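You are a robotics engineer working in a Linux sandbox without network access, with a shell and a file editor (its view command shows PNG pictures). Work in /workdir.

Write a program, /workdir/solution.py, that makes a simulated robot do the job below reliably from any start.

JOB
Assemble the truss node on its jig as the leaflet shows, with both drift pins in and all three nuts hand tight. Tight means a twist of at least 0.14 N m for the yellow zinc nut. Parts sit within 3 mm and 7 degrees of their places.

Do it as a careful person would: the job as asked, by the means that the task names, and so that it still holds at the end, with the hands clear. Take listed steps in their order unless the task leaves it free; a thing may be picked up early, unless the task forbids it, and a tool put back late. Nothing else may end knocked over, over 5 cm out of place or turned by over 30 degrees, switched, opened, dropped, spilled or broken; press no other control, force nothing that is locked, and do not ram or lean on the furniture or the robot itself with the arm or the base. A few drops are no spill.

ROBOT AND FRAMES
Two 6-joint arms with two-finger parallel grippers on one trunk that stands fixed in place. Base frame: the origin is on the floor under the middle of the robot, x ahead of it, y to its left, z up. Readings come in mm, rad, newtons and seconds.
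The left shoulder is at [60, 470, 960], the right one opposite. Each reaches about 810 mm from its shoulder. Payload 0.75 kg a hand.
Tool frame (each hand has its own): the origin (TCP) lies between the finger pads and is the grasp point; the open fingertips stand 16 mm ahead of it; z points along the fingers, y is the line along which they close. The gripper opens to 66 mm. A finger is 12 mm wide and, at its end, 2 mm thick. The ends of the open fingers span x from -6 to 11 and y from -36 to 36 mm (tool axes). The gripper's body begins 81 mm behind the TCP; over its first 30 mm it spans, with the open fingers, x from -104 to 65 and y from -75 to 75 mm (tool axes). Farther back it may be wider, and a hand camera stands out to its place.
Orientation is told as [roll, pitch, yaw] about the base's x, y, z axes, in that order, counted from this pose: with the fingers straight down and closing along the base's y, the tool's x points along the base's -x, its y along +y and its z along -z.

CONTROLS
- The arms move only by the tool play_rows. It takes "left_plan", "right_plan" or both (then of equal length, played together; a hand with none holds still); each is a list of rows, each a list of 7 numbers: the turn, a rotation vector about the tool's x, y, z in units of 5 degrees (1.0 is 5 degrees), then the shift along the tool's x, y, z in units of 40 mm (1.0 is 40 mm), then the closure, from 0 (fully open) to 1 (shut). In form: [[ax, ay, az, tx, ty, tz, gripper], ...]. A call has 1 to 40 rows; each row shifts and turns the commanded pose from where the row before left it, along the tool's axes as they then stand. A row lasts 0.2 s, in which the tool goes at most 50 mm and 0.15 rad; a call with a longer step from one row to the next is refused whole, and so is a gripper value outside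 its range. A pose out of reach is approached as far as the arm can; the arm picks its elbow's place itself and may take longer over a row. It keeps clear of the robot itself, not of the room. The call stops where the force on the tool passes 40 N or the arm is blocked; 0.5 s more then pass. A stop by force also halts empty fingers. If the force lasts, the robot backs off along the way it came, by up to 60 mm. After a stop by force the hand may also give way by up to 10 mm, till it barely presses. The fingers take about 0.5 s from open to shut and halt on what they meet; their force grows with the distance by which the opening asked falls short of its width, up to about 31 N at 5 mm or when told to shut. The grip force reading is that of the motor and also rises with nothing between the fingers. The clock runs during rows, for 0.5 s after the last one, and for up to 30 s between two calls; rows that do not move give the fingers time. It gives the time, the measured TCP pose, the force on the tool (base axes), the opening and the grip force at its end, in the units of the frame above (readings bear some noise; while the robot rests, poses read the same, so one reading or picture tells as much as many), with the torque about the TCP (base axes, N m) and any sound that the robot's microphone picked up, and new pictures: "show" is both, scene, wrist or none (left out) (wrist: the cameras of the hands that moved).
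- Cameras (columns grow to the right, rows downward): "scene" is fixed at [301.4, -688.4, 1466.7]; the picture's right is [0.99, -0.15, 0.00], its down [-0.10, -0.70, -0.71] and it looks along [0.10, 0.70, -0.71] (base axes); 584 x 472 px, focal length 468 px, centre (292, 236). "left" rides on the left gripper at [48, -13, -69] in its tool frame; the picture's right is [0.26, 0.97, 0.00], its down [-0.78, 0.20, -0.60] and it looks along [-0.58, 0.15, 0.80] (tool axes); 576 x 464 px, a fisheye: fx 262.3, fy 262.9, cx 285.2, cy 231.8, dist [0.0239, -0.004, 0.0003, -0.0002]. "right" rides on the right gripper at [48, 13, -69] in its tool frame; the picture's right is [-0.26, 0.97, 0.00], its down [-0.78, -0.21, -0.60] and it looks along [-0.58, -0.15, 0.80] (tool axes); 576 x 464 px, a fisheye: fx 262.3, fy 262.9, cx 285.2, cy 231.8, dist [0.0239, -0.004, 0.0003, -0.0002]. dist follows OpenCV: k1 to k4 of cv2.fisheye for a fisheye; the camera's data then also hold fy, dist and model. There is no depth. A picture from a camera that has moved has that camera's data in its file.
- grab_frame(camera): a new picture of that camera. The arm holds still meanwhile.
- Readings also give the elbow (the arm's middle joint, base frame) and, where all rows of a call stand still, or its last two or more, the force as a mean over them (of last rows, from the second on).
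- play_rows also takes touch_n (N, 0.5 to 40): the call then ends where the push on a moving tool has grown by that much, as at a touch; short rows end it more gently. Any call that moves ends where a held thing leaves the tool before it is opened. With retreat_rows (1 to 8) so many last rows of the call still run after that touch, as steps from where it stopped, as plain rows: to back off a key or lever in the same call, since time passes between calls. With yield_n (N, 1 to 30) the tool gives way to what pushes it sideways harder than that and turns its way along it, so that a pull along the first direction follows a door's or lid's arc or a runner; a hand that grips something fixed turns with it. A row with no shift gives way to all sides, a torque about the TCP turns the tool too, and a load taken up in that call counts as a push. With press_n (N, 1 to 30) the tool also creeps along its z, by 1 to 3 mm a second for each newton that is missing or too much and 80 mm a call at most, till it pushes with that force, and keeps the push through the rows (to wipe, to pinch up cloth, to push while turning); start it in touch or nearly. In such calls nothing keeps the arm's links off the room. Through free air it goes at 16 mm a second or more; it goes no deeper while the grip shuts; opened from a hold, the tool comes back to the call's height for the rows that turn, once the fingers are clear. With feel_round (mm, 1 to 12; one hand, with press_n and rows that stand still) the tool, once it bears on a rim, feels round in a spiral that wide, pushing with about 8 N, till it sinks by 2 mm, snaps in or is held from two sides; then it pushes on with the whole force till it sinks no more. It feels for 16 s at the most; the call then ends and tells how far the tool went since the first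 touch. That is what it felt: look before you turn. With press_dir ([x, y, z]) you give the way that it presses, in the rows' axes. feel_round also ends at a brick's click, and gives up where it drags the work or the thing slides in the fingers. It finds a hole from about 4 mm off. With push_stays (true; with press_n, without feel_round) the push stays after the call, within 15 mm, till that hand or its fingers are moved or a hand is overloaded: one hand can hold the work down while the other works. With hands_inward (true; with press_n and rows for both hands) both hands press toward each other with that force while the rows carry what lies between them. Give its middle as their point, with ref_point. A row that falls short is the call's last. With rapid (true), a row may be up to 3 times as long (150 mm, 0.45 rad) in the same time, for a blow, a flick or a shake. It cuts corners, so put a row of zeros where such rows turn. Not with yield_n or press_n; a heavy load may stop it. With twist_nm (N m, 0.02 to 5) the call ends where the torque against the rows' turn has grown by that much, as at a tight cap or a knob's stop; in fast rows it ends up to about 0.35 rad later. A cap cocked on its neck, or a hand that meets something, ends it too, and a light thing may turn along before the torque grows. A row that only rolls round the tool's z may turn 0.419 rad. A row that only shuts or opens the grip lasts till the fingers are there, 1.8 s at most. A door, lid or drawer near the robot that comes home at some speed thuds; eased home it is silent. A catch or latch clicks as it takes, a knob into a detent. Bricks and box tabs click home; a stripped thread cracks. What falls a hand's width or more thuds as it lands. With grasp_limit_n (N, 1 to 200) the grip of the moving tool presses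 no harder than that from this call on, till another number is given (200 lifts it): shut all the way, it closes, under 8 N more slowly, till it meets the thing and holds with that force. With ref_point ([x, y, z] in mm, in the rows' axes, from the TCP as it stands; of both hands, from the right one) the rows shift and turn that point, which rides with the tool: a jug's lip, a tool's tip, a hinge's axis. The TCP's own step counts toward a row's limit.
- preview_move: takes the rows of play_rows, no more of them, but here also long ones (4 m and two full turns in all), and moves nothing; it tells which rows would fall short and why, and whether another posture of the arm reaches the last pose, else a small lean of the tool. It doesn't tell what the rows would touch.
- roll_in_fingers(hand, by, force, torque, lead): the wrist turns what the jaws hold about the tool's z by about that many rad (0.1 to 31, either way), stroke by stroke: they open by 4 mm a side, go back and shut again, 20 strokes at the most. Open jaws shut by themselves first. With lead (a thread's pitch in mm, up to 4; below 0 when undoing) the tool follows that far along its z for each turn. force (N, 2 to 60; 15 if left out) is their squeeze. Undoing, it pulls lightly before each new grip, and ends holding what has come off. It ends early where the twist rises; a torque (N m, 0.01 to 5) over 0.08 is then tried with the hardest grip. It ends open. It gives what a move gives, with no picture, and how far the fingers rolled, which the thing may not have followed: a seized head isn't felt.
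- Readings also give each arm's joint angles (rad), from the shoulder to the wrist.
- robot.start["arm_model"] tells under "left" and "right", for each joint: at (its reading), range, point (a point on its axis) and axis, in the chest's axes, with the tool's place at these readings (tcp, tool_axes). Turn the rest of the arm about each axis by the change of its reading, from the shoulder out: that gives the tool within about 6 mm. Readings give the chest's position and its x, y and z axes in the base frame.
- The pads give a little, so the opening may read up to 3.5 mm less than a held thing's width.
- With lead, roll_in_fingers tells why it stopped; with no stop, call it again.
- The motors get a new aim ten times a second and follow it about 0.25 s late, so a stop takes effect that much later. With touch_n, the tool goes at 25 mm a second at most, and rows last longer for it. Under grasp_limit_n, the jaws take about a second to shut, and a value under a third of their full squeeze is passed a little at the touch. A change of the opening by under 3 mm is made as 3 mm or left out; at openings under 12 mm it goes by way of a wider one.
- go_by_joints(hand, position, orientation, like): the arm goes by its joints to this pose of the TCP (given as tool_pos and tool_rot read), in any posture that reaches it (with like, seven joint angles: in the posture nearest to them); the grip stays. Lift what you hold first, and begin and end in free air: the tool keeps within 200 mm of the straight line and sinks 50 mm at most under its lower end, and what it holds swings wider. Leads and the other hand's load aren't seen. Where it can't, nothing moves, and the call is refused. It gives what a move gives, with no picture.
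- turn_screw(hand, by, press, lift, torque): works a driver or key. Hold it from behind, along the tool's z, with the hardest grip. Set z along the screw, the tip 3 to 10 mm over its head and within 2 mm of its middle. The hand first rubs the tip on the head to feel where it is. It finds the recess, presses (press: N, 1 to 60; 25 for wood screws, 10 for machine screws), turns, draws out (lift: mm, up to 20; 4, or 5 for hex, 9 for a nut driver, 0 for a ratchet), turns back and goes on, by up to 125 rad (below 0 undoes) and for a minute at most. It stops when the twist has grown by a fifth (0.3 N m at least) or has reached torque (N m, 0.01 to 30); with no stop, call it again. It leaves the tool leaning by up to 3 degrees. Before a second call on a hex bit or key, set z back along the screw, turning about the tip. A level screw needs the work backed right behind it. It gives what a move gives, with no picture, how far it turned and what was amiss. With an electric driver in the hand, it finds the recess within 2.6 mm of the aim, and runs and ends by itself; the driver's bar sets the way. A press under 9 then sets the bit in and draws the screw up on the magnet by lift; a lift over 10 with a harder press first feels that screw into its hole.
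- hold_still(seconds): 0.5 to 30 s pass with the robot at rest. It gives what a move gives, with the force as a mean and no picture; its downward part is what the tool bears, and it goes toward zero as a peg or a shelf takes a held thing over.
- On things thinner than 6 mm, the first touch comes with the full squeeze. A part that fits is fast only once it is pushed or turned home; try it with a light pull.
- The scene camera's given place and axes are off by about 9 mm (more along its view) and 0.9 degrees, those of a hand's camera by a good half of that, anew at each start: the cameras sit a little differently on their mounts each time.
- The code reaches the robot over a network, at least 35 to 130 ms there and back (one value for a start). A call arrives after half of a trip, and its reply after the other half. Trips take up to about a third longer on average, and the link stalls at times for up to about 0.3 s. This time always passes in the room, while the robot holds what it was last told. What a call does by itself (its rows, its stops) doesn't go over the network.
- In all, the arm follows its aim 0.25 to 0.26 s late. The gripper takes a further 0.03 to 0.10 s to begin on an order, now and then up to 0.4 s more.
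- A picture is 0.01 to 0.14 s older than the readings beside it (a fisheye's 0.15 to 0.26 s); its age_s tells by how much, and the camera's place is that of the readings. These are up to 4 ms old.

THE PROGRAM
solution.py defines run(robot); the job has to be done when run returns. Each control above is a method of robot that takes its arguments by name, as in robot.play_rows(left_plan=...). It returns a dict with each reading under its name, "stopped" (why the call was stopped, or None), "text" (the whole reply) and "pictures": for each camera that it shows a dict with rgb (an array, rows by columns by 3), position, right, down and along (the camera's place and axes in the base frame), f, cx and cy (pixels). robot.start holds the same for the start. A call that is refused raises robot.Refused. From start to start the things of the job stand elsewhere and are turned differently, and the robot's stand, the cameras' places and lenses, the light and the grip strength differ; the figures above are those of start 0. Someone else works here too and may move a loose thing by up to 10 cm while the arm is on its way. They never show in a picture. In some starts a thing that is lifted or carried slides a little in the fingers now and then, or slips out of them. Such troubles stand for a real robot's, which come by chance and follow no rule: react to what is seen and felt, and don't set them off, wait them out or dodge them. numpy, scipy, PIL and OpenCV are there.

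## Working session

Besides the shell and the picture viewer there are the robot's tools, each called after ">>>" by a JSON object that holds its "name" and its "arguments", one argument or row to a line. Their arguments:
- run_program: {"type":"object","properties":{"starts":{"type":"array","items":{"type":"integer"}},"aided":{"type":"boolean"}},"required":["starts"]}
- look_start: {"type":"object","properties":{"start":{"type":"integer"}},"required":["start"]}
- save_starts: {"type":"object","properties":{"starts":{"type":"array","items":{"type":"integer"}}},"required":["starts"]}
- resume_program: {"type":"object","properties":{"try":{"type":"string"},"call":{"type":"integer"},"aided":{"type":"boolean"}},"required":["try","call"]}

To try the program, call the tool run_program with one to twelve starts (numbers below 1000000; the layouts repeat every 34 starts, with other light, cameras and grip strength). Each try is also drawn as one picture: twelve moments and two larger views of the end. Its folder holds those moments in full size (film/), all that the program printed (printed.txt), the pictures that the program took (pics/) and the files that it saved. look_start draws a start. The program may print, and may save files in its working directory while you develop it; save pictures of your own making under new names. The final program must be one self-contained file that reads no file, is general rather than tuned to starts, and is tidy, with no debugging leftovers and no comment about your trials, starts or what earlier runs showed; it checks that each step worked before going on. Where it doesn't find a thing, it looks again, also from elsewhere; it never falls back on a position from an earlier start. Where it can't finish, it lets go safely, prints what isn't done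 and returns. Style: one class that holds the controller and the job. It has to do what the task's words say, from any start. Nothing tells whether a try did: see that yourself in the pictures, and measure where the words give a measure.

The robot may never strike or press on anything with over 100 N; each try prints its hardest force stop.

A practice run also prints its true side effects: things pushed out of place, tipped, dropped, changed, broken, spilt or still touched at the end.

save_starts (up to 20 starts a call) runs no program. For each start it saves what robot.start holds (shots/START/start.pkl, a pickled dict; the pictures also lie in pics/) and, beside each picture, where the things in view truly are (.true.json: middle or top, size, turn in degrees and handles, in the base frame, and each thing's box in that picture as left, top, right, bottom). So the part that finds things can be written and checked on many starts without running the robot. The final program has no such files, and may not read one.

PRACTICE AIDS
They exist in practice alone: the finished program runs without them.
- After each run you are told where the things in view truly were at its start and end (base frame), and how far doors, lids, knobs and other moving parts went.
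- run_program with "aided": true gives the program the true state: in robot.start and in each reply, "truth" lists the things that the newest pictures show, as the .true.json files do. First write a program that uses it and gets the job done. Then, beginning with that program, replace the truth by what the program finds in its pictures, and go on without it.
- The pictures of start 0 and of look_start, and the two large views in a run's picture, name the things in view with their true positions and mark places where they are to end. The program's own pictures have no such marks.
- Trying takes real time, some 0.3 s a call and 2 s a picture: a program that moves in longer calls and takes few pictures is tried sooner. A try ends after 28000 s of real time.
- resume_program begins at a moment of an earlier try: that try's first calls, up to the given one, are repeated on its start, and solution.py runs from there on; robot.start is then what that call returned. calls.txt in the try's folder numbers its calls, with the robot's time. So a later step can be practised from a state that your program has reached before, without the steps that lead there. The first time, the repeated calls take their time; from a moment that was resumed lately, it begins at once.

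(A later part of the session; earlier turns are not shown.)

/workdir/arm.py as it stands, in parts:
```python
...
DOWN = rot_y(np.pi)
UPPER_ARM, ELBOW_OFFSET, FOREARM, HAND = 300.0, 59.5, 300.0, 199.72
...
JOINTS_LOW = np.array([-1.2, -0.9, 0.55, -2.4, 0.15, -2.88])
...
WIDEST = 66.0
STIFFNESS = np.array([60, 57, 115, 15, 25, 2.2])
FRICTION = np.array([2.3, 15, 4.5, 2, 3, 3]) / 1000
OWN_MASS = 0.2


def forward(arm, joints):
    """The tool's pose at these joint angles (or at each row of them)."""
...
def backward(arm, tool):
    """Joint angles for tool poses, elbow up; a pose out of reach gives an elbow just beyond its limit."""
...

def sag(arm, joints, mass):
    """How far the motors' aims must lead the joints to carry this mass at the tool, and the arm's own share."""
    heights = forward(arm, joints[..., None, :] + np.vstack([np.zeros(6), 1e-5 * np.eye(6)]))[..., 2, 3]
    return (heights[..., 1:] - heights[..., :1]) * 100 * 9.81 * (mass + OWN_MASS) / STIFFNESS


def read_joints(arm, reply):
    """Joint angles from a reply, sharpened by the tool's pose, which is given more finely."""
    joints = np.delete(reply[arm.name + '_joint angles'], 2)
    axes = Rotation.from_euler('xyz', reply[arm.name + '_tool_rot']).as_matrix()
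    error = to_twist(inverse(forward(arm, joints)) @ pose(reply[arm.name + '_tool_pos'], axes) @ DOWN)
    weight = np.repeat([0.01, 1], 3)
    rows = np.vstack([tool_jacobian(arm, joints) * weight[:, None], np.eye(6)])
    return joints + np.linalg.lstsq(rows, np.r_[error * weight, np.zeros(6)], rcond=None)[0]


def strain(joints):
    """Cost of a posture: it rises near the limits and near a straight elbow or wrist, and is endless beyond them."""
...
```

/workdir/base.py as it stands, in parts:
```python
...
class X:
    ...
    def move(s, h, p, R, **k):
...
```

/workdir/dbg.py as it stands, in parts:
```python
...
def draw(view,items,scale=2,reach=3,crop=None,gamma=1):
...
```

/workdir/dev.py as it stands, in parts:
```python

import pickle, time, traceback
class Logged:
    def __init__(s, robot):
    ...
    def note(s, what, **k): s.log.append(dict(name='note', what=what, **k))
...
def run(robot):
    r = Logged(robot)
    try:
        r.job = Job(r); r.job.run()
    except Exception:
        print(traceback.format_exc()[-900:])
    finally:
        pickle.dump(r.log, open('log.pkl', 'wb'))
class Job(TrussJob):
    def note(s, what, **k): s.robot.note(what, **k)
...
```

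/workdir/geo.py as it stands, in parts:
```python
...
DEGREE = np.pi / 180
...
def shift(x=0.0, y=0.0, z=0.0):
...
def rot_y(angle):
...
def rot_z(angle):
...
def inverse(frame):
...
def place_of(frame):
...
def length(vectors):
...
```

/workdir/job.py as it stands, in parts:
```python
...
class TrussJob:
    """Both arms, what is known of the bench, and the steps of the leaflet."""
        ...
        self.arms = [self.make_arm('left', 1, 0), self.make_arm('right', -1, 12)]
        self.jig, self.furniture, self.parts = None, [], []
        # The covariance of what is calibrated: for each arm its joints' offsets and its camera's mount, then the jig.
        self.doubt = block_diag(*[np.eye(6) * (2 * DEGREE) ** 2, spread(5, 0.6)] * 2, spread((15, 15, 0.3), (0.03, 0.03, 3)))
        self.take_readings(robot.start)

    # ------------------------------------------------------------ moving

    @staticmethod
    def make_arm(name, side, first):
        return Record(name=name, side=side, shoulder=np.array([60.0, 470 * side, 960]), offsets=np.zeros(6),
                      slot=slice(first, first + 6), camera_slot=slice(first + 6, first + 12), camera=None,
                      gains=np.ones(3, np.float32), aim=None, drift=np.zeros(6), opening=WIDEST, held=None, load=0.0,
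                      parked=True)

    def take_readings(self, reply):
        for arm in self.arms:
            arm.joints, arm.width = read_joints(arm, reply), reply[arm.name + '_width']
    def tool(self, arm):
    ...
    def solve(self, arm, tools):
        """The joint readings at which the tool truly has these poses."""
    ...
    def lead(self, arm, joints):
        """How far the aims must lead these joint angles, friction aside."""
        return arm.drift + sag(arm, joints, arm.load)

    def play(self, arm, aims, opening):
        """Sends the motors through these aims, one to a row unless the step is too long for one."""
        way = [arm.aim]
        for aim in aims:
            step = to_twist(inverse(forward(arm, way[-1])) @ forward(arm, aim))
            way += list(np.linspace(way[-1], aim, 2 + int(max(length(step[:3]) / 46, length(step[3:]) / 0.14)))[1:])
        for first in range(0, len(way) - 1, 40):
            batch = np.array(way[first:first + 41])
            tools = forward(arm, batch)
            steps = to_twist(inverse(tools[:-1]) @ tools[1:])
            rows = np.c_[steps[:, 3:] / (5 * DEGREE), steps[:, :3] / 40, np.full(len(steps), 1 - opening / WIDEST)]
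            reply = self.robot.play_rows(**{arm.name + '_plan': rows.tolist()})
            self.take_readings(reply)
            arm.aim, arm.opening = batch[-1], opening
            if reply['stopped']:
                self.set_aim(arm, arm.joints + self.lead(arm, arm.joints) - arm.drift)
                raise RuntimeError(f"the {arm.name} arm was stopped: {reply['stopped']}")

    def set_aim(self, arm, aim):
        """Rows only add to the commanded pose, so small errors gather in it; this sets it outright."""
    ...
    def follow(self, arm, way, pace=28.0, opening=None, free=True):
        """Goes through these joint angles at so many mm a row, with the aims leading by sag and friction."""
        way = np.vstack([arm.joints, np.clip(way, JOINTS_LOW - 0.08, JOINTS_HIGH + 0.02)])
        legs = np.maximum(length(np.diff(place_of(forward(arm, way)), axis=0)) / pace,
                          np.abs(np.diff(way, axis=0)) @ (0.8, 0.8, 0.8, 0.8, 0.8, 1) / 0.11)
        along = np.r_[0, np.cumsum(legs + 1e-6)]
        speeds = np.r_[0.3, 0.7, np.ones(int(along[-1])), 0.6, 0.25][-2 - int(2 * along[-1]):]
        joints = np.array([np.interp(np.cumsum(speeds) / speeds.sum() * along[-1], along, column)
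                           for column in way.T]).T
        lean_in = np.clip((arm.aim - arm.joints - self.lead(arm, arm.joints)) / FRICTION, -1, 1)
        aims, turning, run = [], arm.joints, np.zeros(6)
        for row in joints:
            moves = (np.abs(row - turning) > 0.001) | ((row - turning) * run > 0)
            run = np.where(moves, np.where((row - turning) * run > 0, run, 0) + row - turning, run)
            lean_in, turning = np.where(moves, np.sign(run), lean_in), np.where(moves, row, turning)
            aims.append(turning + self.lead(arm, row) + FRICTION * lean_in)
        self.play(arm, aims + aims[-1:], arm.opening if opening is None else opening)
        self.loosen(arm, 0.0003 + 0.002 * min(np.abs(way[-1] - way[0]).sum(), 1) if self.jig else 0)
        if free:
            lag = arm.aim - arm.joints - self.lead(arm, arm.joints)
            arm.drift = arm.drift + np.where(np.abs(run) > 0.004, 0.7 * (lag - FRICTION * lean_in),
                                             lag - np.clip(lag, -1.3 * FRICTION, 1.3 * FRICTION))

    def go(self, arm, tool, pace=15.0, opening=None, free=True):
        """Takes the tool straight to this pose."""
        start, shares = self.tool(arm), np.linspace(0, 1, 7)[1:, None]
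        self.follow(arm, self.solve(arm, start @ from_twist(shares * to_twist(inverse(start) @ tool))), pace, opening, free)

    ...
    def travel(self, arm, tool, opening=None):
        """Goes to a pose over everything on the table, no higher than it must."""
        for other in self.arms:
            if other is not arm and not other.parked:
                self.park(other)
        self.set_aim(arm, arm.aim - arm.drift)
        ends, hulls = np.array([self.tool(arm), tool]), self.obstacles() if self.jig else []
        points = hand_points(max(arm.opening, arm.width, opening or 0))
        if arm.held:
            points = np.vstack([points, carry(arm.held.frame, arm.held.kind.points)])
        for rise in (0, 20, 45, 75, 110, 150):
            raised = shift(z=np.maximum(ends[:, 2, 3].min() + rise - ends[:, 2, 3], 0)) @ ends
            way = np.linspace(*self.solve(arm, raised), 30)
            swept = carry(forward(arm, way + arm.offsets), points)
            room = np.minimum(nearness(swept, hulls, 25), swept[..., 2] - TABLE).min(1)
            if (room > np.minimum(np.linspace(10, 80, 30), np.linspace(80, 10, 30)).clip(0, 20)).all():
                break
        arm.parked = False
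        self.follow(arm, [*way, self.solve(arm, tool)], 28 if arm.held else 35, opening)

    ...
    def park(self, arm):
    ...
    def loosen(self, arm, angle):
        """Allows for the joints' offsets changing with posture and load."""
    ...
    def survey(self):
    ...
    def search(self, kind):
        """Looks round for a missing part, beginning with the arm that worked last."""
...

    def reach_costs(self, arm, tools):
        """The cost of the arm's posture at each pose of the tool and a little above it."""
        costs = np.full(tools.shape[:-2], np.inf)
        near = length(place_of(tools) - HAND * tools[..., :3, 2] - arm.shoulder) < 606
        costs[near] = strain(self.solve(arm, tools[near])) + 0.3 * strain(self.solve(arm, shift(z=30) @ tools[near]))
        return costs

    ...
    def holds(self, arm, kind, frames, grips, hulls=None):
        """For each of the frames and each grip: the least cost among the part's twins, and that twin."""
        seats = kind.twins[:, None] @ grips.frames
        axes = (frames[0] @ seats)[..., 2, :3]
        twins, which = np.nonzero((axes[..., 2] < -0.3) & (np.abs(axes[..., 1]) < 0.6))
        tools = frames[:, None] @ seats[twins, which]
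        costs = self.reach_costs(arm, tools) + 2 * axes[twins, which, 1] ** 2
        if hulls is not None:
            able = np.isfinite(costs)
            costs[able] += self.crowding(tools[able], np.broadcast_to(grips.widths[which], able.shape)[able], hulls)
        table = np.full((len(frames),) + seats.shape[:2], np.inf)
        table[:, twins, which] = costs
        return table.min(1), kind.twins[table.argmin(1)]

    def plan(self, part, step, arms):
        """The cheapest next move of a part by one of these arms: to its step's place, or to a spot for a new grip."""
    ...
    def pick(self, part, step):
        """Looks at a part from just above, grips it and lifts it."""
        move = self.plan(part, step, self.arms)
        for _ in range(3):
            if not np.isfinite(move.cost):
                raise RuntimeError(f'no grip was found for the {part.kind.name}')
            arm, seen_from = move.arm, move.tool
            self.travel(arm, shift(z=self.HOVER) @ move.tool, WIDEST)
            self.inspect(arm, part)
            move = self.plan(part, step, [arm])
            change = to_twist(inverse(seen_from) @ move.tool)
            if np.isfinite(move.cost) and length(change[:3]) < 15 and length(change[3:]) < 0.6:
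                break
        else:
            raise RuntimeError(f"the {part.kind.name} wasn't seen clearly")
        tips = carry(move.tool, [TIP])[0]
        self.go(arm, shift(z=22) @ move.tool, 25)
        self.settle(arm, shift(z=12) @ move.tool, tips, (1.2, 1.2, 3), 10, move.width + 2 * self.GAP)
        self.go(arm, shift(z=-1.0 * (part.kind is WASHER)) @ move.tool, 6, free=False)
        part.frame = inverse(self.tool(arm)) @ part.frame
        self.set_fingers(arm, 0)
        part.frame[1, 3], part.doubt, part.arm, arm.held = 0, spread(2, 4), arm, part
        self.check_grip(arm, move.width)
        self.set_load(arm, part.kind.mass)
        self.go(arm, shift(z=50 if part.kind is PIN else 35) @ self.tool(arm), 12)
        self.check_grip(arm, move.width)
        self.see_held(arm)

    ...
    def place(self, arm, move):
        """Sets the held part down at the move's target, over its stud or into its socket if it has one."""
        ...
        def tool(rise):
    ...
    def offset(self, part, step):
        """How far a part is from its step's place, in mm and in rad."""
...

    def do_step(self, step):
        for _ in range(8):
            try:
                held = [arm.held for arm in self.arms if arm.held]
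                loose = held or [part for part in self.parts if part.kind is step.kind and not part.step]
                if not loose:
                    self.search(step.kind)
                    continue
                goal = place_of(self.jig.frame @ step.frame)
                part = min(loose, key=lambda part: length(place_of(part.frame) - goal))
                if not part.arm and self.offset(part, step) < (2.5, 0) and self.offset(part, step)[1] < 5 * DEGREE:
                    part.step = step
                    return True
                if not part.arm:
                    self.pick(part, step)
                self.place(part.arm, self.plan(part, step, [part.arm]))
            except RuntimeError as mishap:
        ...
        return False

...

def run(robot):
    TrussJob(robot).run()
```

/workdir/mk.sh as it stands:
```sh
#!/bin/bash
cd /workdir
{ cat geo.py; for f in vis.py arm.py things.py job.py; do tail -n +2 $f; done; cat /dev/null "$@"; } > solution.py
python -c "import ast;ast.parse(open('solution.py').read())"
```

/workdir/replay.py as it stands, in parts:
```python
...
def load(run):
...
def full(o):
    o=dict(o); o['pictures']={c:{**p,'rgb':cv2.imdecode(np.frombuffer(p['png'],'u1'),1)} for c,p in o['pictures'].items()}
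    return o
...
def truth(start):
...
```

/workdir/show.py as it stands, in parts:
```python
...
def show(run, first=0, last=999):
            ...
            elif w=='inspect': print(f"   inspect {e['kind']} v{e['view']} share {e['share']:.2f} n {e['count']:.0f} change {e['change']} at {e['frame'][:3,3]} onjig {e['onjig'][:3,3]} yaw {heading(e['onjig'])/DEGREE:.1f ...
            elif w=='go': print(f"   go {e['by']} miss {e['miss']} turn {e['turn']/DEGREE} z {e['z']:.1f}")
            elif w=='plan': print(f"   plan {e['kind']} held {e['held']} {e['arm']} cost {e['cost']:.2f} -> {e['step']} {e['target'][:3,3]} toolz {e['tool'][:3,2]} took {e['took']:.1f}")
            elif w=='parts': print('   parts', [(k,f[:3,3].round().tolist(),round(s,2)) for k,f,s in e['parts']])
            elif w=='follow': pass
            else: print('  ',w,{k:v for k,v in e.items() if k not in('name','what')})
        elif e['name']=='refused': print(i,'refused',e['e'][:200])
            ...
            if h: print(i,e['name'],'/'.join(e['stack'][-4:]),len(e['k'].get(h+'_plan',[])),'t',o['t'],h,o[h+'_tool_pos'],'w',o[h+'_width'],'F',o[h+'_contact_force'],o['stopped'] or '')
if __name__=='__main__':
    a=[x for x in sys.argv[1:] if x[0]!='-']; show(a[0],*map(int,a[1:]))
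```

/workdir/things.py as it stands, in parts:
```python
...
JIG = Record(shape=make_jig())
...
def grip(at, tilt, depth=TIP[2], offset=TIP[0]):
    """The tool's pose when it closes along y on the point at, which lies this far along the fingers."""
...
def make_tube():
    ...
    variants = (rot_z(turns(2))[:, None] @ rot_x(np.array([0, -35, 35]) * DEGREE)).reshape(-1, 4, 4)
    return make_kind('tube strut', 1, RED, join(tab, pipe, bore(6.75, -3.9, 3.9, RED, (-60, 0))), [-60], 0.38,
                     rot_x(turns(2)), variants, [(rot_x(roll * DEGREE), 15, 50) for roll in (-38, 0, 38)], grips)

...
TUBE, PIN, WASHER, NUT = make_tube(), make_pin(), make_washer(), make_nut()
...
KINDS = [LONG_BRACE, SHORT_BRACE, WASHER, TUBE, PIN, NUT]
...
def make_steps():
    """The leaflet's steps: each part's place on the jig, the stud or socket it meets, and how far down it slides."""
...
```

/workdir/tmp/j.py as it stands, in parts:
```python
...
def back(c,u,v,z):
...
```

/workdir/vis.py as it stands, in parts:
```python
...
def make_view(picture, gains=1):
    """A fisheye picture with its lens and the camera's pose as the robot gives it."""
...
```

```bash
cd /workdir && cat > tmp/f2.py <<'EOF'
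from replay import *
rows=[]
for s in range(34):
    T=truth(s); t=[x for x in T if x['name']=='tube strut']; 
    if not t: print(s,'none'); continue
    c=np.array(t[0]['centre'],float)
    b=[np.array(x['centre'],float) for x in T if 'brace' in x['name'] and 'rest' not in x['name']]
    print(s,c,t[0].get('turn',t[0].get('yaw')),'r',np.hypot(c[0]-60,c[1]-470).round(),np.hypot(c[0]-60,c[1]+470).round(),[np.hypot(x[0]-60,x[1]-470).round() for x in b])
print(t[0])
EOF
python tmp/f2.py
```

```text
0 [624. 260. 757.] 4.0 r 602.0 922.0 [np.float64(283.0), np.float64(366.0)]
1 [422. 248. 757.] 89.0 r 425.0 804.0 [np.float64(346.0), np.float64(426.0)]
2 [655. 351. 757.] 167.0 r 607.0 1014.0 [np.float64(325.0), np.float64(409.0)]
3 [645. 444. 765.] 70.0 r 586.0 1085.0 [np.float64(377.0), np.float64(462.0)]
4 [612. 269. 757.] -36.0 r 587.0 922.0 [np.float64(282.0), np.float64(361.0)]
5 [626. 288. 757.] -163.0 r 595.0 946.0 [np.float64(330.0), np.float64(393.0)]
6 [610. 332. 764.] -100.0 r 567.0 972.0 [np.float64(369.0), np.float64(445.0)]
7 [300. 235. 757.] 3.0 r 336.0 745.0 [np.float64(386.0), np.float64(453.0)]
8 [535. 403. 765.] -21.0 r 480.0 994.0 [np.float64(277.0), np.float64(362.0)]
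9 [678. 418. 763.] -116.0 r 620.0 1082.0 [np.float64(391.0), np.float64(476.0)]
10 [322. 215. 757.] -9.0 r 366.0 733.0 [np.float64(434.0), np.float64(515.0)]
11 [682. 385. 757.] -176.0 r 628.0 1057.0 [np.float64(400.0), np.float64(484.0)]
12 [699. 339. 761.] -31.0 r 652.0 1031.0 [np.float64(433.0), np.float64(516.0)]
13 [596. 442. 759.] 55.0 r 537.0 1058.0 [np.float64(272.0), np.float64(358.0)]
14 [614. 482. 764.] -105.0 r 554.0 1101.0 [np.float64(345.0), np.float64(427.0)]
15 [708. 439. 757.] 28.0 r 649.0 1116.0 [np.float64(448.0), np.float64(521.0)]
16 [578. 374. 757.] -23.0 r 527.0 990.0 [np.float64(289.0), np.float64(364.0)]
17 [688. 411. 757.] 173.0 r 631.0 1082.0 [np.float64(331.0), np.float64(402.0)]
18 [636. 305. 757.] 171.0 r 599.0 966.0 [np.float64(306.0), np.float64(391.0)]
19 [678. 392. 757.] -136.0 r 623.0 1061.0 [np.float64(279.0), np.float64(363.0)]
20 [743. 314. 757.] 106.0 r 701.0 1040.0 [np.float64(304.0), np.float64(381.0)]
21 [666. 468. 759.] 120.0 r 606.0 1117.0 [np.float64(373.0), np.float64(450.0)]
22 [713. 459. 765.] -24.0 r 653.0 1136.0 [np.float64(484.0), np.float64(567.0)]
23 [548. 324. 765.] -51.0 r 509.0 932.0 [np.float64(297.0), np.float64(362.0)]
24 [566. 409. 757.] 15.0 r 510.0 1014.0 [np.float64(307.0), np.float64(379.0)]
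25 [709. 392. 761.] 67.0 r 654.0 1079.0 [np.float64(449.0), np.float64(523.0)]
26 [525. 387. 765.] 176.0 r 472.0 975.0 [np.float64(319.0), np.float64(401.0)]
27 [696. 399. 759.] 119.0 r 640.0 1077.0 [np.float64(377.0), np.float64(462.0)]
28 [513.  98. 757.] 84.0 r 586.0 727.0 [np.float64(412.0), np.float64(486.0)]
29 [604. 227. 757.] -142.0 r 596.0 884.0 [np.float64(413.0), np.float64(497.0)]
30 [434. 250. 757.] -87.0 r 434.0 811.0 [np.float64(280.0), np.float64(359.0)]
31 [555. 459. 765.] 174.0 r 495.0 1053.0 [np.float64(321.0), np.float64(401.0)]
32 [558. 360. 765.] 36.0 r 510.0 968.0 [np.float64(377.0), np.float64(438.0)]
33 [579. 163. 757.] -164.0 r 603.0 819.0 [np.float64(295.0), np.float64(370.0)]
{'name': 'tube strut', 'centre': [579.0, 163.0, 757.0], 'size': [40.0, 160.0, 34.0], 'yaw': -164.0, 'tilt': 0, 'foot_top_z': [740.0, 774.0], 'box': [250, 238, 346, 267]}
```

```bash
cd /workdir && cat > tmp/x1.py <<'EOF'
def torque(arm,q,m):
    a=q[1]; b=a+q[2]; T=forward(arm,q); u=np.array([np.cos(q[0]),-arm.side*np.sin(q[0]),0])
    el=59.5*np.cos(a)+300*np.sin(a); wc=el+300*np.sin(b); h=T[:3,2]@u
    return 9.81e-3*(0.8*(20*np.cos(a)+226*np.sin(a))+0.79*(el+106*np.sin(b))+0.32*(el+251*np.sin(b))+0.41*(wc+47*h)+0.63*(wc+115*h)+m*(wc+205*h))
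class Job(Job):
    def run(s):
        np.set_printoptions(precision=2,suppress=True,linewidth=200)
        a=s.arms[0]; a0=a.aim=np.array([0.451,0.989,0.989,-0.394,0.976,-0.779]); a.opening=0
        def to(q,n): s.play(a,list(np.linspace(a.aim,q,n+1)[1:])+[q],0)
        to(a0+[0,-0.16,0,0,0,0],16)
        def post(r,z,tilt):
            q=backward(a,shift(60+r,470,z)@rot_y(-tilt*DEGREE)@DOWN); q[5]=-1.4; return q
        home=post(520,900,10)+[0,-0.04,0,0,0,0]
        to(home,30)
        for tilt,rs in ((10,(580,595,610,625)),(30,(620,640,660,680)),(50,(650,670,690,710)),(70,(670,690,710,730))):
            for r in rs:
                b=post(r,850,tilt)+[0,-0.03,-0.01,0,0,0]; to(b,14); q0=a.joints.copy()
                to(b+[0,-0.075,0,0,0,0],10); lag=(a.aim-a.joints)[1]
                print(tilt,r,q0[1:5],'T %.2f'%torque(a,q0,0.42),'moved %.0f lag %.0f'%((a.joints-q0)[1]*1000,lag*1000))
                if lag<-0.085:
                    to(b,3); c=b.copy(); c[2]=max(0.6,c[2]-0.15); c[4]=min(2.1,np.pi+0.5-c[1]-c[2]); to(c,14); 
                    q0=a.joints.copy(); to(c+[0,-0.075,0,0,0,0],10); lag=(a.aim-a.joints)[1]
                    print('  folded T %.2f'%torque(a,q0,0.42),'moved %.0f lag %.0f'%((a.joints-q0)[1]*1000,lag*1000),'z',s.tool(a)[2,3].round())
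                    d=home.copy(); d[4]=c[4]; to(d,40)
                    break
            to(home,35)
EOF
./mk.sh dev.py tmp/x1.py
```

```text
(no output)
```

>>> {"name": "resume_program", "arguments": {
  "try": "011_start0",
  "call": 37
}}

```text
start 0: the program ran to its end; ended at 283 s after 50 calls; force stops 0; side effects: node strut is still touched; picture: runs/016_start0/film.png
truly, at the start (base frame, mm): long flat brace middle [318.0, 353.0, 765.0], turned -98.0 degrees; short flat brace middle [402.0, 341.0, 765.0], turned -98.0 degrees; tube strut middle [624.0, 260.0, 757.0], turned 4.0 degrees; drift pin middle [476.0, -295.0, 792.0], turned -95.0 degrees; drift pin middle [469.0, -374.0, 792.0], turned -95.0 degrees; large washer middle [393.0, -269.0, 759.0], turned -95.0 degrees; large washer middle [388.0, -327.0, 759.0], turned -95.0 degrees; large washer middle [383.0, -384.0, 759.0], turned -95.0 degrees; yellow zinc nut middle [495.0, -41.0, 757.0], turned -89.0 degrees; yellow zinc nut middle [626.0, -175.0, 745.0], turned -173.0 degrees; yellow zinc nut middle [529.0, -93.0, 757.0], turned 176.0 degrees; brace rest middle [402.0, 341.0, 750.0], turned -98.0 degrees; fixings holder middle [390.0, -327.0, 760.0], turned -95.0 degrees
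truly, at the end (base frame, mm): long flat brace middle [318.0, 353.0, 765.0], turned -98.0 degrees; short flat brace middle [402.0, 341.0, 765.0], turned -98.0 degrees; tube strut middle [582.0, 460.0, 895.0], turned 6.0 degrees; drift pin middle [469.0, -374.0, 792.0], turned -95.0 degrees; large washer middle [393.0, -269.0, 759.0], turned -95.0 degrees; large washer middle [388.0, -327.0, 759.0], turned -95.0 degrees; large washer middle [383.0, -384.0, 759.0], turned -95.0 degrees; yellow zinc nut middle [495.0, -41.0, 757.0], turned -89.0 degrees; yellow zinc nut middle [626.0, -175.0, 745.0], turned -173.0 degrees; yellow zinc nut middle [529.0, -93.0, 757.0], turned 176.0 degrees; fixings holder middle [390.0, -327.0, 760.0], turned -95.0 degrees; brace rest middle [402.0, 341.0, 750.0], turned -98.0 degrees
10 580 [ 0.78  1.06 -0.    1.12] T 13.76 moved -29 lag -56
10 595 [ 0.85  0.92 -0.    1.19] T 14.22 moved -34 lag -57
10 610 [ 0.93  0.76 -0.    1.27] T 14.67 moved -4 lag -89
  folded T 13.61 moved -38 lag -71 z 942.0
30 620 [ 0.73  1.23 -0.01  0.66] T 13.78 moved -34 lag -67
30 640 [ 0.8   1.1  -0.    0.72] T 14.31 moved -35 lag -64
30 660 [ 0.88  0.94 -0.01  0.8 ] T 14.85 moved -1 lag -96
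  folded T 13.34 moved -38 lag -77 z 922.0
50 650 [ 0.73  1.38 -0.02  0.16] T 13.88 moved -35 lag -63
50 670 [0.79 1.28 0.   0.2 ] T 14.31 moved -31 lag -65
50 690 [0.87 1.14 0.   0.27] T 14.89 moved -1 lag -104
  folded T 13.03 moved -46 lag -66 z 877.0
70 670 [ 0.81  1.47 -3.06  0.38] T 14.04 moved -34 lag -55
70 690 [ 0.86  1.37 -3.05  0.32] T 14.48 moved -30 lag -60
70 710 [ 0.92  1.24 -3.03  0.25] T 14.99 moved -0 lag -94
  folded T 14.46 moved -45 lag -55 z 1177.0
```

```bash
cd /workdir
cat > tmp/f3.py <<'EOF'
from replay import *
np.set_printoptions(precision=3)
def gravity(arm,q,m=0):
    Q=q[...,None,:]+np.vstack([np.zeros(6),1e-5*np.eye(6)]); T=forward(arm,Q)
    U=1.16*(300*np.cos(Q[...,1])-59.5*np.sin(Q[...,1]))+1.135*(T[...,2,3]-HAND*T[...,2,2])+(0.46+m)*T[...,2,3]
    return (U[...,1:]-U[...,:1])*981
arms={'left':TrussJob.make_arm('left',1,0),'right':TrussJob.make_arm('right',-1,12)}
allr=[]
for d in sorted(glob.glob('runs/010*'))+['runs/011_start0']:
    log=load(d); rows=[]
    if not any(e.get('what')=='follow' for e in log):
        calls=[e for e in log if e['name'] not in('note','refused')]
        for p,e,n in zip(calls,calls[1:],calls[2:]):
            if e['name']=='play_rows':
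                h='left' if 'left_plan' in e['k'] else 'right'; a=arms[h]
                q=read_joints(a,e['o']); aim=n['state'][h]['aim']; q0=e['state'][h]['aim']
                rows.append((h,q,aim-q,np.sign(aim-q0)*(np.abs(aim-q0)>0.05),gravity(a,q)))
    for e in log:
        if e.get('what')=='follow' and e['free'] and not e['load']:
            w=np.vstack([e['q0'],e['way']]); dq=w[-1]-w[-min(len(w),3)]
            rows.append((e['arm'],e['q'],e['aim']-e['q'],np.sign(dq)*(np.abs(w[-1]-w[0])>0.03),gravity(arms[e['arm']],e['q'])))
    for h in arms:
        r=[x for x in rows if x[0]==h]; out=[]
        for j in (1,2):
            lag,sg,G=(np.array([x[k][j] for x in r]) for k in (2,3,4)); ok=sg!=0
            A=np.c_[G,sg*np.abs(G)][ok]; c=np.linalg.lstsq(A,lag[ok]*1000,rcond=None)[0]; out+=[c,np.std(A@c-lag[ok]*1000).round(1),ok.sum()]
        print(d[5:],h,*out)
    allr+=rows
for j in range(6):
    lag,sg,G=(np.array([x[k][j] for x in allr]) for k in (2,3,4)); ok=sg!=0
    A=np.c_[G,sg*np.abs(G),sg,G*0+1][ok]; c=np.linalg.lstsq(A,lag[ok]*1000,rcond=None)[0]; print(j,c,np.std(A@c-lag[ok]*1000).round(1),ok.sum(),G.min().round(2),G.max().round(2))
EOF
python tmp/f3.py
```

```text
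010_start11 left [2.191 1.551] 3.8 5 [1.234 1.89 ] 2.5 5
010_start11 right [2.18  1.513] 0.9 4 [1.577 1.797] 1.7 4
010_start14 left [2.173 1.422] 1.7 5 [1.419 1.106] 0.9 5
010_start14 right [1.761 1.157] 2.6 4 [2.218 0.508] 4.9 4
010_start15 left [2.193 1.547] 1.2 5 [1.639 1.764] 3.0 5
010_start15 right [2.078 1.415] 0.6 4 [2.082 1.827] 1.1 4
010_start16 left [2.156 1.888] 1.1 5 [1.69  2.758] 3.5 5
010_start16 right [2.064 1.57 ] 1.1 4 [2.119 1.361] 3.0 4
010_start25 left [2.223 1.448] 1.7 5 [1.498 1.125] 2.7 5
010_start25 right [2.159 1.459] 0.7 4 [1.024 1.537] 1.6 4
010_start26 left [2.363 1.345] 4.2 5 [1.027 0.81 ] 7.1 5
010_start26 right [2.218 1.633] 2.9 4 [1.739 1.387] 1.5 4
010_start27 left [2.167 1.499] 1.8 5 [1.554 1.633] 1.3 5
010_start27 right [1.928 1.342] 4.0 4 [1.947 1.138] 4.0 4
010_start28 left [2.342 1.341] 1.6 5 [0.868 0.868] 3.8 5
010_start28 right [1.991 1.429] 2.2 4 [2.093 1.697] 5.3 4
010_start29 left [2.076 1.234] 1.7 5 [1.715 0.98 ] 3.6 5
010_start29 right [1.619 1.291] 2.7 4 [3.074 1.117] 6.0 4
010_start31 left [1.895 1.599] 1.8 5 [2.478 1.863] 1.5 5
010_start31 right [2.005 1.586] 2.1 4 [2.043 1.751] 4.1 4
010_start4 left [1.856 1.73 ] 3.3 5 [2.956 2.573] 5.3 5
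010_start4 right [2.133 1.14 ] 1.8 4 [1.706 0.935] 3.6 4
010_start7 left [1.909 1.644] 3.0 5 [2.463 2.024] 4.6 5
010_start7 right [1.5   1.102] 2.4 4 [3.099 0.844] 5.2 4
011_start0 left [2.336 1.758] 3.2 7 [1.398 2.073] 6.1 6
011_start0 right [2.502 1.403] 2.9 5 [0.446 1.133] 4.6 5
0 [ 0.    -0.     2.442  0.256] 1.9 119 0.0 0.0
1 [ 1.942  1.114  3.188 -0.944] 3.4 120 -12.09 -4.08
2 [ 4.729  2.055 -2.613 13.514] 5.5 119 -4.7 -4.33
3 [-5.389 -5.389  2.338 -2.338] 0.0 2 -0.28 0.01
4 [-14.549  -7.321   2.138  -0.32 ] 3.9 110 -0.12 0.01
5 [ 0.    -0.     2.238 -0.648] 3.2 86 0.0 0.0
```

```bash
cd /workdir && cat > tmp/f4.py <<'EOF'
from replay import *
np.set_printoptions(precision=2)
def gravity(arm,q,m=0):
    Q=q[...,None,:]+np.vstack([np.zeros(6),1e-5*np.eye(6)]); T=forward(arm,Q)
    U=1.16*(300*np.cos(Q[...,1])-59.5*np.sin(Q[...,1]))+1.135*(T[...,2,3]-HAND*T[...,2,2])+(0.46+m)*T[...,2,3]
    return (U[...,1:]-U[...,:1])*981
a=TrussJob.make_arm('left',1,0)
calls=[e for e in load('016') if e['name']!='note']
for e,n in list(zip(calls[1:],calls[2:]))[:38]:
    q=read_joints(a,e['o']); aim=n['state']['left']['aim']; p=e['state']['left']['aim']
    print(np.sign(aim-p).astype(int),((aim-q)*1000).round(),gravity(a,q,0.42)[1:5])
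EOF
python tmp/f4.py
```

```text
[ 0 -1  0  0  0  0] [  0. -57. -10.  -3.  -7.  -4.] [-14.55  -6.14  -0.52  -0.4 ]
[-1 -1  1  1  1 -1] [ -3. -45.  -6.   4.   1.  -3.] [-12.17  -5.89  -0.01  -0.28]
[ 0  1 -1  0  1  0] [ -2. -10. -23.   3.   5.   0.] [-13.92  -6.04  -0.    -0.32]
[ 0 -1  0  0  0  0] [ -1. -56. -10.  -0.  -8.   3.] [-13.87  -6.15   0.    -0.37]
[ 0  1 -1  0  1  0] [ -2. -15. -14.   1.  -1.   1.] [-14.37  -6.13  -0.    -0.31]
[ 0 -1  0  0  0  0] [ -1. -57.  -5.   2. -11.  -0.] [-14.31  -6.23  -0.    -0.37]
[ 0  1 -1  0  1  0] [ -1. -18.  -8.   3.  -6.  -2.] [-14.81  -6.2   -0.01  -0.31]
[ 0 -1  0  0  0  0] [ -2. -89.   7.   2. -18.  -2.] [-14.82  -6.22  -0.    -0.33]
[0 1 0 0 0 0] [ -2. -23.   9.   1. -15.  -2.] [-14.85  -6.21  -0.    -0.32]
[ 0  0 -1  0  1  0] [ -1. -34.  11.  -0.  -8.  -4.] [-13.77  -5.09   0.     0.84]
[ 0 -1  0  0  0  0] [ -1. -71.  22.  -0. -17.  -4.] [-13.66  -5.14   0.     0.77]
[ 0 -1  1  0  0  0] [ -2. -43.   8.  -0.  -5.  -2.] [-10.61  -4.35   0.     1.29]
[0 0 0 0 0 0] [ -2. -43.   8.  -0.  -5.  -2.] [-10.61  -4.35   0.     1.29]
[ 0  0  0  0 -1  0] [ -2. -37.   6.   3. -22.  -4.] [-12.15  -5.92  -0.    -0.28]
[ 0  1 -1  0 -1  0] [ -2. -26.   5.  10. -28. -11.] [-13.94  -6.33  -0.01  -0.85]
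[ 0 -1  0  0  0  0] [ -2. -67.   9.   8. -27.  -4.] [-13.88  -6.47  -0.01  -0.9 ]
[ 0  1 -1  0  1  0] [ -2. -24.  -3.   3. -17.   0.] [-14.46  -6.46  -0.    -0.86]
[ 0 -1  0  0  0  0] [ -2. -64.   9.   3. -24.   3.] [-14.42  -6.61  -0.    -0.92]
[ 0  1 -1  0  1  0] [ -2. -22.  -5.   8. -16.  -6.] [-15.    -6.6   -0.01  -0.86]
[ 0 -1  0  0  0  0] [ -2. -96.   9.   8. -25.  -6.] [-15.02  -6.63  -0.01  -0.87]
[0 1 0 0 0 0] [ -1. -25.  10.   7. -21.  -4.] [-15.04  -6.63  -0.01  -0.87]
[ 0  0 -1  0  1  0] [  0. -40.  15.   7. -11.   3.] [-13.5   -5.02  -0.01   0.88]
[ 0 -1  0  0  0  0] [  0. -77.  42.   7. -32.   3.] [-13.42  -5.11  -0.01   0.81]
[ 0 -1  1  0  0  0] [ -1. -48.  23.   9. -12.   2.] [-10.8   -4.49  -0.01   1.16]
[0 0 0 0 0 0] [ -1. -48.  22.   9. -12.   2.] [-10.79  -4.49  -0.01   1.16]
[ 0  0  0  0 -1  0] [ -1. -45.  20.   2. -31.  -1.] [-12.21  -5.93  -0.    -0.27]
[ 0  1  1  0 -1  0] [ -1. -22.  25.  20. -42. -17.] [-14.03  -6.43  -0.    -1.32]
[ 0 -1  0  0  0  0] [ -0. -63.  17.  32. -30. -29.] [-13.95  -6.55  -0.01  -1.36]
[ 0  1 -1  0  1  0] [  0. -20.  -0.  -2. -20.   8.] [-14.46  -6.53   0.    -1.32]
[ 0 -1  0  0  0  0] [  2. -65.  11. -11. -31.  15.] [-14.45  -6.68   0.    -1.35]
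[ 0  1 -1  0  1  0] [  3. -30.  11.  -2. -21.   8.] [-15.03  -6.71   0.    -1.32]
[ 0 -1  0  0  0  0] [   3. -104.   15.    2.  -34.    7.] [-15.03  -6.71  -0.    -1.31]
[0 1 0 0 0 0] [  3. -34.  21.   3. -34.   1.] [-15.05  -6.72  -0.    -1.31]
[ 0  0 -1  0  1  0] [  3. -37.  26.   3. -13.   3.] [-13.2   -4.85  -0.01   0.86]
[ 0 -1  0  0  0  0] [  4. -66.  31.   3. -23.   3.] [-13.11  -4.99  -0.01   0.8 ]
[ 0 -1  1  0  0  0] [  4. -52.  19.   5.  -9.   6.] [-11.06  -4.73  -0.01   0.92]
[0 0 0 0 0 0] [  4. -51.  18.   5.  -9.   6.] [-11.05  -4.73  -0.01   0.92]
[ 0  0  0  0 -1  0] [  5. -47.  12.   4. -21.   5.] [-12.2   -5.91  -0.01  -0.27]
```

```bash
cd /workdir && cat >> tmp/f4.py <<'EOF'
print()
for q1 in (0.998,0.97,0.93,0.88): print(gravity(a,np.array([0.451,q1,0.992,-0.39,0.98,-0.78]),0.42))
print(gravity(a,np.array([0.15,0.87,1.01,-0.39,0.98,-0.78]),0.42),gravity(a,np.array([0.15,1.01,0.61,-0.39,0.98,-0.78]),0.42))
EOF
python tmp/f4.py | tail -6
```

```text
[  0.   -14.61  -5.75  -0.5   -0.23   0.  ]
[  0.   -14.62  -5.86  -0.5   -0.28   0.  ]
[  0.   -14.61  -6.01  -0.51  -0.34   0.  ]
[  0.   -14.57  -6.19  -0.52  -0.42   0.  ]
[  0.   -14.5   -6.16  -0.52  -0.41   0.  ] [  0.   -15.72  -6.82  -0.54  -0.82   0.  ]
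```

```bash
cd /workdir && head -3 runs/016_start0/calls.txt; tail -2 runs/016_start0/calls.txt; python - <<'EOF'
import re
s=open('arm.py').read()
s=s.replace('''STIFFNESS = np.array([60, 57, 115, 15, 25, 2.2])
FRICTION = np.array([2.3, 15, 4.5, 2, 3, 3]) / 1000
OWN_MASS = 0.2
''','''SHOULDER_LIMIT = 14.6  # N m: with more weight on it the shoulder can hold and lower the arm, but not lift it
''')
a=s.index('def sag('); b=s.index('def read_joints')
s=s[:a]+'''def weights(arm, joints, mass):
    """The torques on the joints, in N m, from the arm's own weight and from a mass in kg at the tool."""
    joints = joints[..., None, :] + np.vstack([np.zeros(6), 1e-5 * np.eye(6)])
    tools = forward(arm, joints)
    elbow = UPPER_ARM * np.cos(joints[..., 1]) - ELBOW_OFFSET * np.sin(joints[..., 1])
    wrist, tool = tools[..., 2, 3] - HAND * tools[..., 2, 2], tools[..., 2, 3]
    return [981 * (lumps[..., 1:] - lumps[..., :1]) for lumps in (1.16 * elbow + 1.135 * wrist + 0.46 * tool, mass * tool)]


def shoulder_load(arm, joints, mass):
    return -sum(weights(arm, joints, mass))[..., 1]


def sag(arm, joints):
    """How far the motors' aims must lead the joints to bear the weight."""
    own, load = weights(arm, joints, arm.load)
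    return (own * (0, 2.15, 1.7, 5, 5, 0) + load * (0, 4.5, 6, 10, 10, 0)) / 1000


def friction(arm, joints):
    """How much further the aims must lead to make the joints move."""
    borne = np.abs(sum(weights(arm, joints, arm.load)))
    return arm.stickiness * ((2.4, 0, 0, 2.3, 2.5, 2.5) + borne * (0, 1.55, 1.5, 2.5, 2.5, 0) + 0.2) / 1000


'''+s[b:]
open('arm.py','w').write(s)
s=open('job.py').read()
s=s.replace("drift=np.zeros(6), opening","drift=np.zeros(6), stickiness=np.ones(6),\n                      opening")
s=s.replace("sag(arm, joints, arm.load)","sag(arm, joints)")
s=s.replace('''            way += list(np.linspace(way[-1], aim, 2 + int(max(length(step[:3]) / 46, length(step[3:]) / 0.14)))[1:])
''','''            lift = np.interp(shoulder_load(arm, aim, arm.load), (12, 13.5, SHOULDER_LIMIT), (0.11, 0.035, 0.012))
            count = max(length(step[:3]) / 46, length(step[3:]) / 0.14, (way[-1] - aim)[1] / lift)
            way += list(np.linspace(way[-1], aim, 2 + int(count))[1:])
''')
a=s.index("        lean_in = np.clip((arm.aim"); b=s.index("    def go(self")
s=s[:a]+'''        lean_in = np.clip((arm.aim - arm.joints - self.lead(arm, arm.joints)) / friction(arm, arm.joints), -1, 1)
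        aims, turning, run = [], arm.joints, np.zeros(6)
        for row, lead, band in zip(joints, self.lead(arm, joints), friction(arm, joints)):
            moves = (np.abs(row - turning) > 0.001) | ((row - turning) * run > 0)
            run = np.where(moves, np.where((row - turning) * run > 0, run, 0) + row - turning, run)
            lean_in, turning = np.where(moves, np.sign(run), lean_in), np.where(moves, row, turning)
            aims.append(turning + lead + band * lean_in)
        self.play(arm, aims + aims[-1:], arm.opening if opening is None else opening)
        self.loosen(arm, 0.0003 + 0.002 * min(np.abs(way[-1] - way[0]).sum(), 1) if self.jig else 0)
        if free:
            lag, band = arm.aim - arm.joints - self.lead(arm, arm.joints), friction(arm, arm.joints)
            sliding = np.abs(run) > 0.004
            error = np.clip(lag - np.where(sliding, band * lean_in, np.clip(lag, -band, band)), -0.02, 0.02)
            arm.drift = arm.drift + 0.5 * error
            arm.stickiness = np.clip(arm.stickiness + 0.2 * sliding * lean_in * error / np.maximum(band, 0.01), 0.6, 1.5)

'''+s[b:]
s=s.replace('''        self.set_aim(arm, arm.aim - arm.drift)
        ends''','''        if shoulder_load(arm, arm.joints, arm.load) > SHOULDER_LIMIT:
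            self.draw_in(arm)
        self.set_aim(arm, arm.aim - arm.drift)
        ends''')
s=s.replace('''    @staticmethod
    def stand(''','''    def lift(self, arm, height):
        """Raises the tool; by the elbow alone where the shoulder can't."""
        if shoulder_load(arm, arm.joints, arm.load) < SHOULDER_LIMIT:
            self.go(arm, shift(z=height) @ self.tool(arm), 12)
        else:
            self.follow(arm, arm.joints - (0, 0, height / 350, 0, 0, 0), 12)

    def draw_in(self, arm):
        """Relieves the shoulder: the elbow lifts the load, the wrist folds it inward, and then the arm comes back."""
        raised = np.r_[arm.joints[:2], max(arm.joints[2] - 0.4, JOINTS_LOW[2] + 0.05), arm.joints[3:]]
        tool, outward = forward(arm, raised), rot_z(-arm.side * raised[0])
        along = (inverse(outward) @ tool)[:3, 2]
        wrist = shift(*place_of(tool) - HAND * tool[:3, 2]) @ outward
        folded = backward(arm, wrist @ rot_y(np.arctan2(along[0], -along[2]) + 0.25) @ inverse(wrist) @ tool)
        self.follow(arm, [raised, np.r_[raised[:3], folded[3:]]], 20)
        self.follow(arm, arm.joints + (0, -0.3, 0.5, 0, -0.4, 0), 20)

    @staticmethod
    def stand(''')
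s=s.replace('''    def reach_costs(self, arm, tools):
        """The cost of the arm's posture at each pose of the tool and a little above it."""''','''    def reach_costs(self, arm, tools, mass):
        """The cost of the arm's posture, with this mass in the hand, at each pose of the tool and a little above it."""''')
s=s.replace('''        costs[near] = strain(self.solve(arm, tools[near])) + 0.3 * strain(self.solve(arm, shift(z=30) @ tools[near]))
''','''        joints = self.solve(arm, tools[near])
        costs[near] = strain(joints) + 0.3 * strain(self.solve(arm, shift(z=30) @ tools[near]))
        if mass > 0.1:
            costs[near] += 4 * np.maximum(shoulder_load(arm, joints, mass) - SHOULDER_LIMIT + 0.8, 0) ** 2
''')
s=s.replace("self.reach_costs(arm, tools) +","self.reach_costs(arm, tools, kind.mass) +")
s=s.replace("self.go(arm, shift(z=50 if part.kind is PIN else 35) @ self.tool(arm), 12)","self.lift(arm, 50 if part.kind is PIN else 35)")
a=s.index("    def do_step(self"); b=s.index("def run(robot)")
s=s[:a]+'''    def attempt(self, step):
        """One move toward a step: a search, or a part taken to its place or to a spot for a new grip."""
        held = [arm.held for arm in self.arms if arm.held]
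        loose = held or [part for part in self.parts if part.kind is step.kind and not part.step]
        if not loose:
            return self.search(step.kind)
        goal = place_of(self.jig.frame @ step.frame)
        part = min(loose, key=lambda part: length(place_of(part.frame) - goal))
        if not part.arm:
            self.pick(part, step)
        self.place(part.arm, self.plan(part, step, [part.arm]))
        mm, angle = self.offset(part, step)
        if mm < 2.5 and angle < 5 * DEGREE:
            part.step = step.name

    def done(self, step):
        return any(part.step == step.name for part in self.parts)

    def do_step(self, step):
        for _ in range(5):
            try:
                if not self.done(step):
                    self.attempt(step)
            except RuntimeError as mishap:
                print(f'{step.name}: {mishap}')
                if any(arm.held for arm in self.arms):
                    raise
        return self.done(step)

    def run(self):
        if not self.jig:
            self.survey()
        for step in make_steps()[:8]:
            if not self.do_step(step):
                print('not done', step.name)
                break
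        for arm in self.arms:
            self.park(arm)


'''+s[b:]
open('job.py','w').write(s)
s=open('things.py').read()
s=s.replace("[-60], 0.38","[-60], 0.42")
open('things.py','w').write(s)
s=open('dev.py').read()
s=s.replace('''        r.job = Job(r); r.job.run()''','''        r.job = Job(r)
        if RESUME: r.job.restore(*RESUME)
        r.job.run()''')
s=s.replace('''import pickle, time, traceback
''','''import pickle, time, traceback, io, glob
RESUME = None
SHARED = {k: globals()[k] for k in ('JIG', 'LEAFLET', 'HOLDER', 'REST', 'TUBE', 'PIN', 'WASHER', 'NUT', 'LONG_BRACE', 'SHORT_BRACE')}
class Saver(pickle.Pickler):
    def persistent_id(s, o): return next((k for k, v in SHARED.items() if v is o), None) if type(o) is Record else None
class Loader(pickle.Unpickler):
    def persistent_load(s, k): return SHARED[k]
''')
s+='''    base = 0
    def calls(s): return s.base + sum(e['name'] not in ('note', 'refused') for e in s.robot.log) - 1
    def checkpoint(s, label):
        b = io.BytesIO(); Saver(b).dump({k: v for k, v in vars(s).items() if k not in ('robot', 'lastview', 'base')})
        s.note('checkpoint', label=label, call=s.calls(), state=b.getvalue())
    def restore(s, run, call):
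        log = pickle.load(open(glob.glob(f'/workdir/runs/{run}*/log.pkl')[0], 'rb'))
        e = next(e for e in log if e.get('what') == 'checkpoint' and e['call'] == call)
        fresh = s.arms; vars(s).update(Loader(io.BytesIO(e['state'])).load()); s.base = call
        for a, f in zip(s.arms, fresh): vars(a).update({**vars(f), **vars(a)})
    def attempt(s, step):
        s.checkpoint(step.name); return super().attempt(step)
'''
open('dev.py','w').write(s)
s=open('show.py').read()
s=s.replace("            elif w=='follow': pass","            elif w=='follow': pass\n            elif w=='checkpoint': print('==',e['label'],'call',e['call'],'index',i)")
s=s.replace("elif w=='go': print","elif w=='go' and '-q' in sys.argv: pass\n            elif w=='go': print")
open('show.py','w').write(s)
EOF
cat > res.sh <<'EOF'
#!/bin/bash
# res.sh RUN CALL [more files]: build a dev solution that restores that checkpoint
cd /workdir; echo "RESUME = ('$1', $2)" > tmp/resume.py; shift; shift; ./mk.sh dev.py tmp/resume.py "$@"
EOF
chmod +x res.sh; ./mk.sh dev.py
```

```text
1 2.0 s go_by_joints
2 3.9 s go_by_joints
3 4.7 s go_by_joints
86 275.3 s play_rows
87 283.3 s play_rows
```

>>> {"name": "run_program", "arguments": {
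  "starts": [0]
}}

```text
start 0: the program ran to its end; ended at 100 s after 37 calls; force stops 0; side effects: none; picture: runs/017_start0/film.png
truly, at the start (base frame, mm): long flat brace middle [318.0, 353.0, 765.0], turned -98.0 degrees; short flat brace middle [402.0, 341.0, 765.0], turned -98.0 degrees; tube strut middle [624.0, 260.0, 757.0], turned 4.0 degrees; drift pin middle [476.0, -295.0, 792.0], turned -95.0 degrees; drift pin middle [469.0, -374.0, 792.0], turned -95.0 degrees; large washer middle [393.0, -269.0, 759.0], turned -95.0 degrees; large washer middle [388.0, -327.0, 759.0], turned -95.0 degrees; large washer middle [383.0, -384.0, 759.0], turned -95.0 degrees; yellow zinc nut middle [495.0, -41.0, 757.0], turned -89.0 degrees; yellow zinc nut middle [626.0, -175.0, 745.0], turned -173.0 degrees; yellow zinc nut middle [529.0, -93.0, 757.0], turned 176.0 degrees; brace rest middle [402.0, 341.0, 750.0], turned -98.0 degrees; fixings holder middle [390.0, -327.0, 760.0], turned -95.0 degrees
truly, at the end (base frame, mm): long flat brace middle [318.0, 353.0, 765.0], turned -98.0 degrees; short flat brace middle [402.0, 341.0, 765.0], turned -98.0 degrees; tube strut middle [620.0, 348.0, 757.0], turned 4.0 degrees; drift pin middle [469.0, -374.0, 792.0], turned -95.0 degrees; large washer middle [393.0, -269.0, 759.0], turned -95.0 degrees; large washer middle [388.0, -327.0, 759.0], turned -95.0 degrees; large washer middle [383.0, -384.0, 759.0], turned -95.0 degrees; yellow zinc nut middle [495.0, -41.0, 757.0], turned -89.0 degrees; yellow zinc nut middle [626.0, -175.0, 745.0], turned -173.0 degrees; yellow zinc nut middle [529.0, -93.0, 757.0], turned 176.0 degrees; brace rest middle [402.0, 341.0, 750.0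], turned -98.0 degrees; fixings holder middle [390.0, -327.0, 760.0], turned -95.0 degrees
tube strut: the tube strut isn't where it was
tube strut: no grip was found for the tube strut
tube strut: no grip was found for the tube strut
tube strut: no grip was found for the tube strut
tube strut: no grip was found for the tube strut
not done tube strut
```

```bash
cd /workdir && cat > views.py <<'EOF'
"""views.py RUN idx...: draws the notes' fits on these views -> tmp/o.png"""
from replay import *
KN={k.name:k for k in KINDS}
def views(run, idx, scale=1.0, crop=None, cols=2):
    log=load(run); calls=[e for e in log if e['name']!='note']; ims=[]
    for i in idx:
        o=full(calls[i]['o']); cam=list(o['pictures'])[0]; v=make_view(o['pictures'][cam]); items=[]
        for e in log:
            if e['name']=='note' and e.get('view')==i:
                if e['what']=='jig' and not crop: items.append((JIG.shape,inverse(e['frame'])@e['jig'] if 0 else e['placed']))
                elif 'kind' in e: items.insert(0,(KN[e['kind']].shape,e['placed']))
        im=draw(v,items,scale,crop=crop if items else None,gamma=0.8); cv2.putText(im,str(i),(5,20),0,0.7,(255,255,255),2); ims.append(im)
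    h=max(i.shape[0] for i in ims); w=max(i.shape[1] for i in ims)
    ims=[cv2.copyMakeBorder(i,0,h-i.shape[0],0,w-i.shape[1],0) for i in ims]
    while len(ims)%cols and len(ims)>cols: ims.append(ims[0]*0)
    cv2.imwrite('tmp/o.png',np.vstack([np.hstack(ims[k:k+cols]) for k in range(0,len(ims),cols)]))
if __name__=='__main__':
    opt=dict(a[1:].split('=') for a in sys.argv if a[0]=='-'); a=[x for x in sys.argv[1:] if x[0]!='-']
    views(a[0],[int(x) for x in a[1:]],float(opt.get('s',1)),int(opt.get('crop',0)) or None,int(opt.get('c',2)))
EOF
python show.py 017 27; python views.py 017 33
```

```text
   parts [('long brace', [320.0, 352.0, 766.0], np.float32(0.97)), ('short brace', [406.0, 340.0, 760.0], np.float32(0.85)), ('washer', [394.0, -269.0, 761.0], np.float32(0.9)), ('washer', [389.0, -327.0, 761.0], np.float32(0.94)), ('washer', [383.0, -384.0, 762.0], np.float32(0.95)), ('tube strut', [626.0, 259.0, 756.0], np.float32(0.61)), ('drift pin', [470.0, -374.0, 792.0], np.float32(0.92)), ('drift pin', [329.0, 413.0, 796.0], np.float32(0.86)), ('nut', [496.0, -42.0, 758.0], np.float32(0.52)), ('nut', [627.0, -176.0, 747.0], np.float32(0.62)), ('nut', [532.0, -93.0, 756.0], np.float32(0.41))]
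== tube strut call 28 index 28
   plan tube strut held False left cost 16.98 -> None [-68.   -10.    16.85] toolz [ 0.19 -0.33 -0.93] took 0.4
   jig v33 share 0.38 n 75 change [0. 0. 0.] [0. 0. 0.]
   parts [('long brace', [320.0, 352.0, 766.0], np.float32(0.97)), ('short brace', [406.0, 340.0, 760.0], np.float32(0.85)), ('washer', [394.0, -269.0, 761.0], np.float32(0.9)), ('washer', [389.0, -327.0, 761.0], np.float32(0.94)), ('washer', [383.0, -384.0, 762.0], np.float32(0.95)), ('drift pin', [470.0, -374.0, 792.0], np.float32(0.92)), ('drift pin', [329.0, 413.0, 796.0], np.float32(0.86)), ('nut', [496.0, -42.0, 758.0], np.float32(0.52)), ('nut', [627.0, -176.0, 747.0], np.float32(0.62)), ('nut', [532.0, -93.0, 756.0], np.float32(0.41)), ('tube strut', [619.0, 311.0, 770.0], np.float32(0.36))]
   inspect tube strut v33 share 0.29 n 58 change [0. 0. 0.] at [625.95 259.12 756.46] onjig [264.   280.02  16.48] yaw -85.7 lean 0.1
== tube strut call 33 index 33
   plan tube strut held False left cost inf -> tube strut [135.  -0.  40.] toolz [ 0.23 -0.6  -0.76] took 0.4
== tube strut call 33 index 33
   plan tube strut held False left cost inf -> tube strut [135.  -0.  40.] toolz [ 0.23 -0.6  -0.76] took 0.4
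== tube strut call 33 index 33
   plan tube strut held False left cost inf -> tube strut [135.  -0.  40.] toolz [ 0.23 -0.6  -0.76] took 0.4
== tube strut call 33 index 33
   plan tube strut held False left cost inf -> tube strut [135.  -0.  40.] toolz [ 0.23 -0.6  -0.76] took 0.4
```

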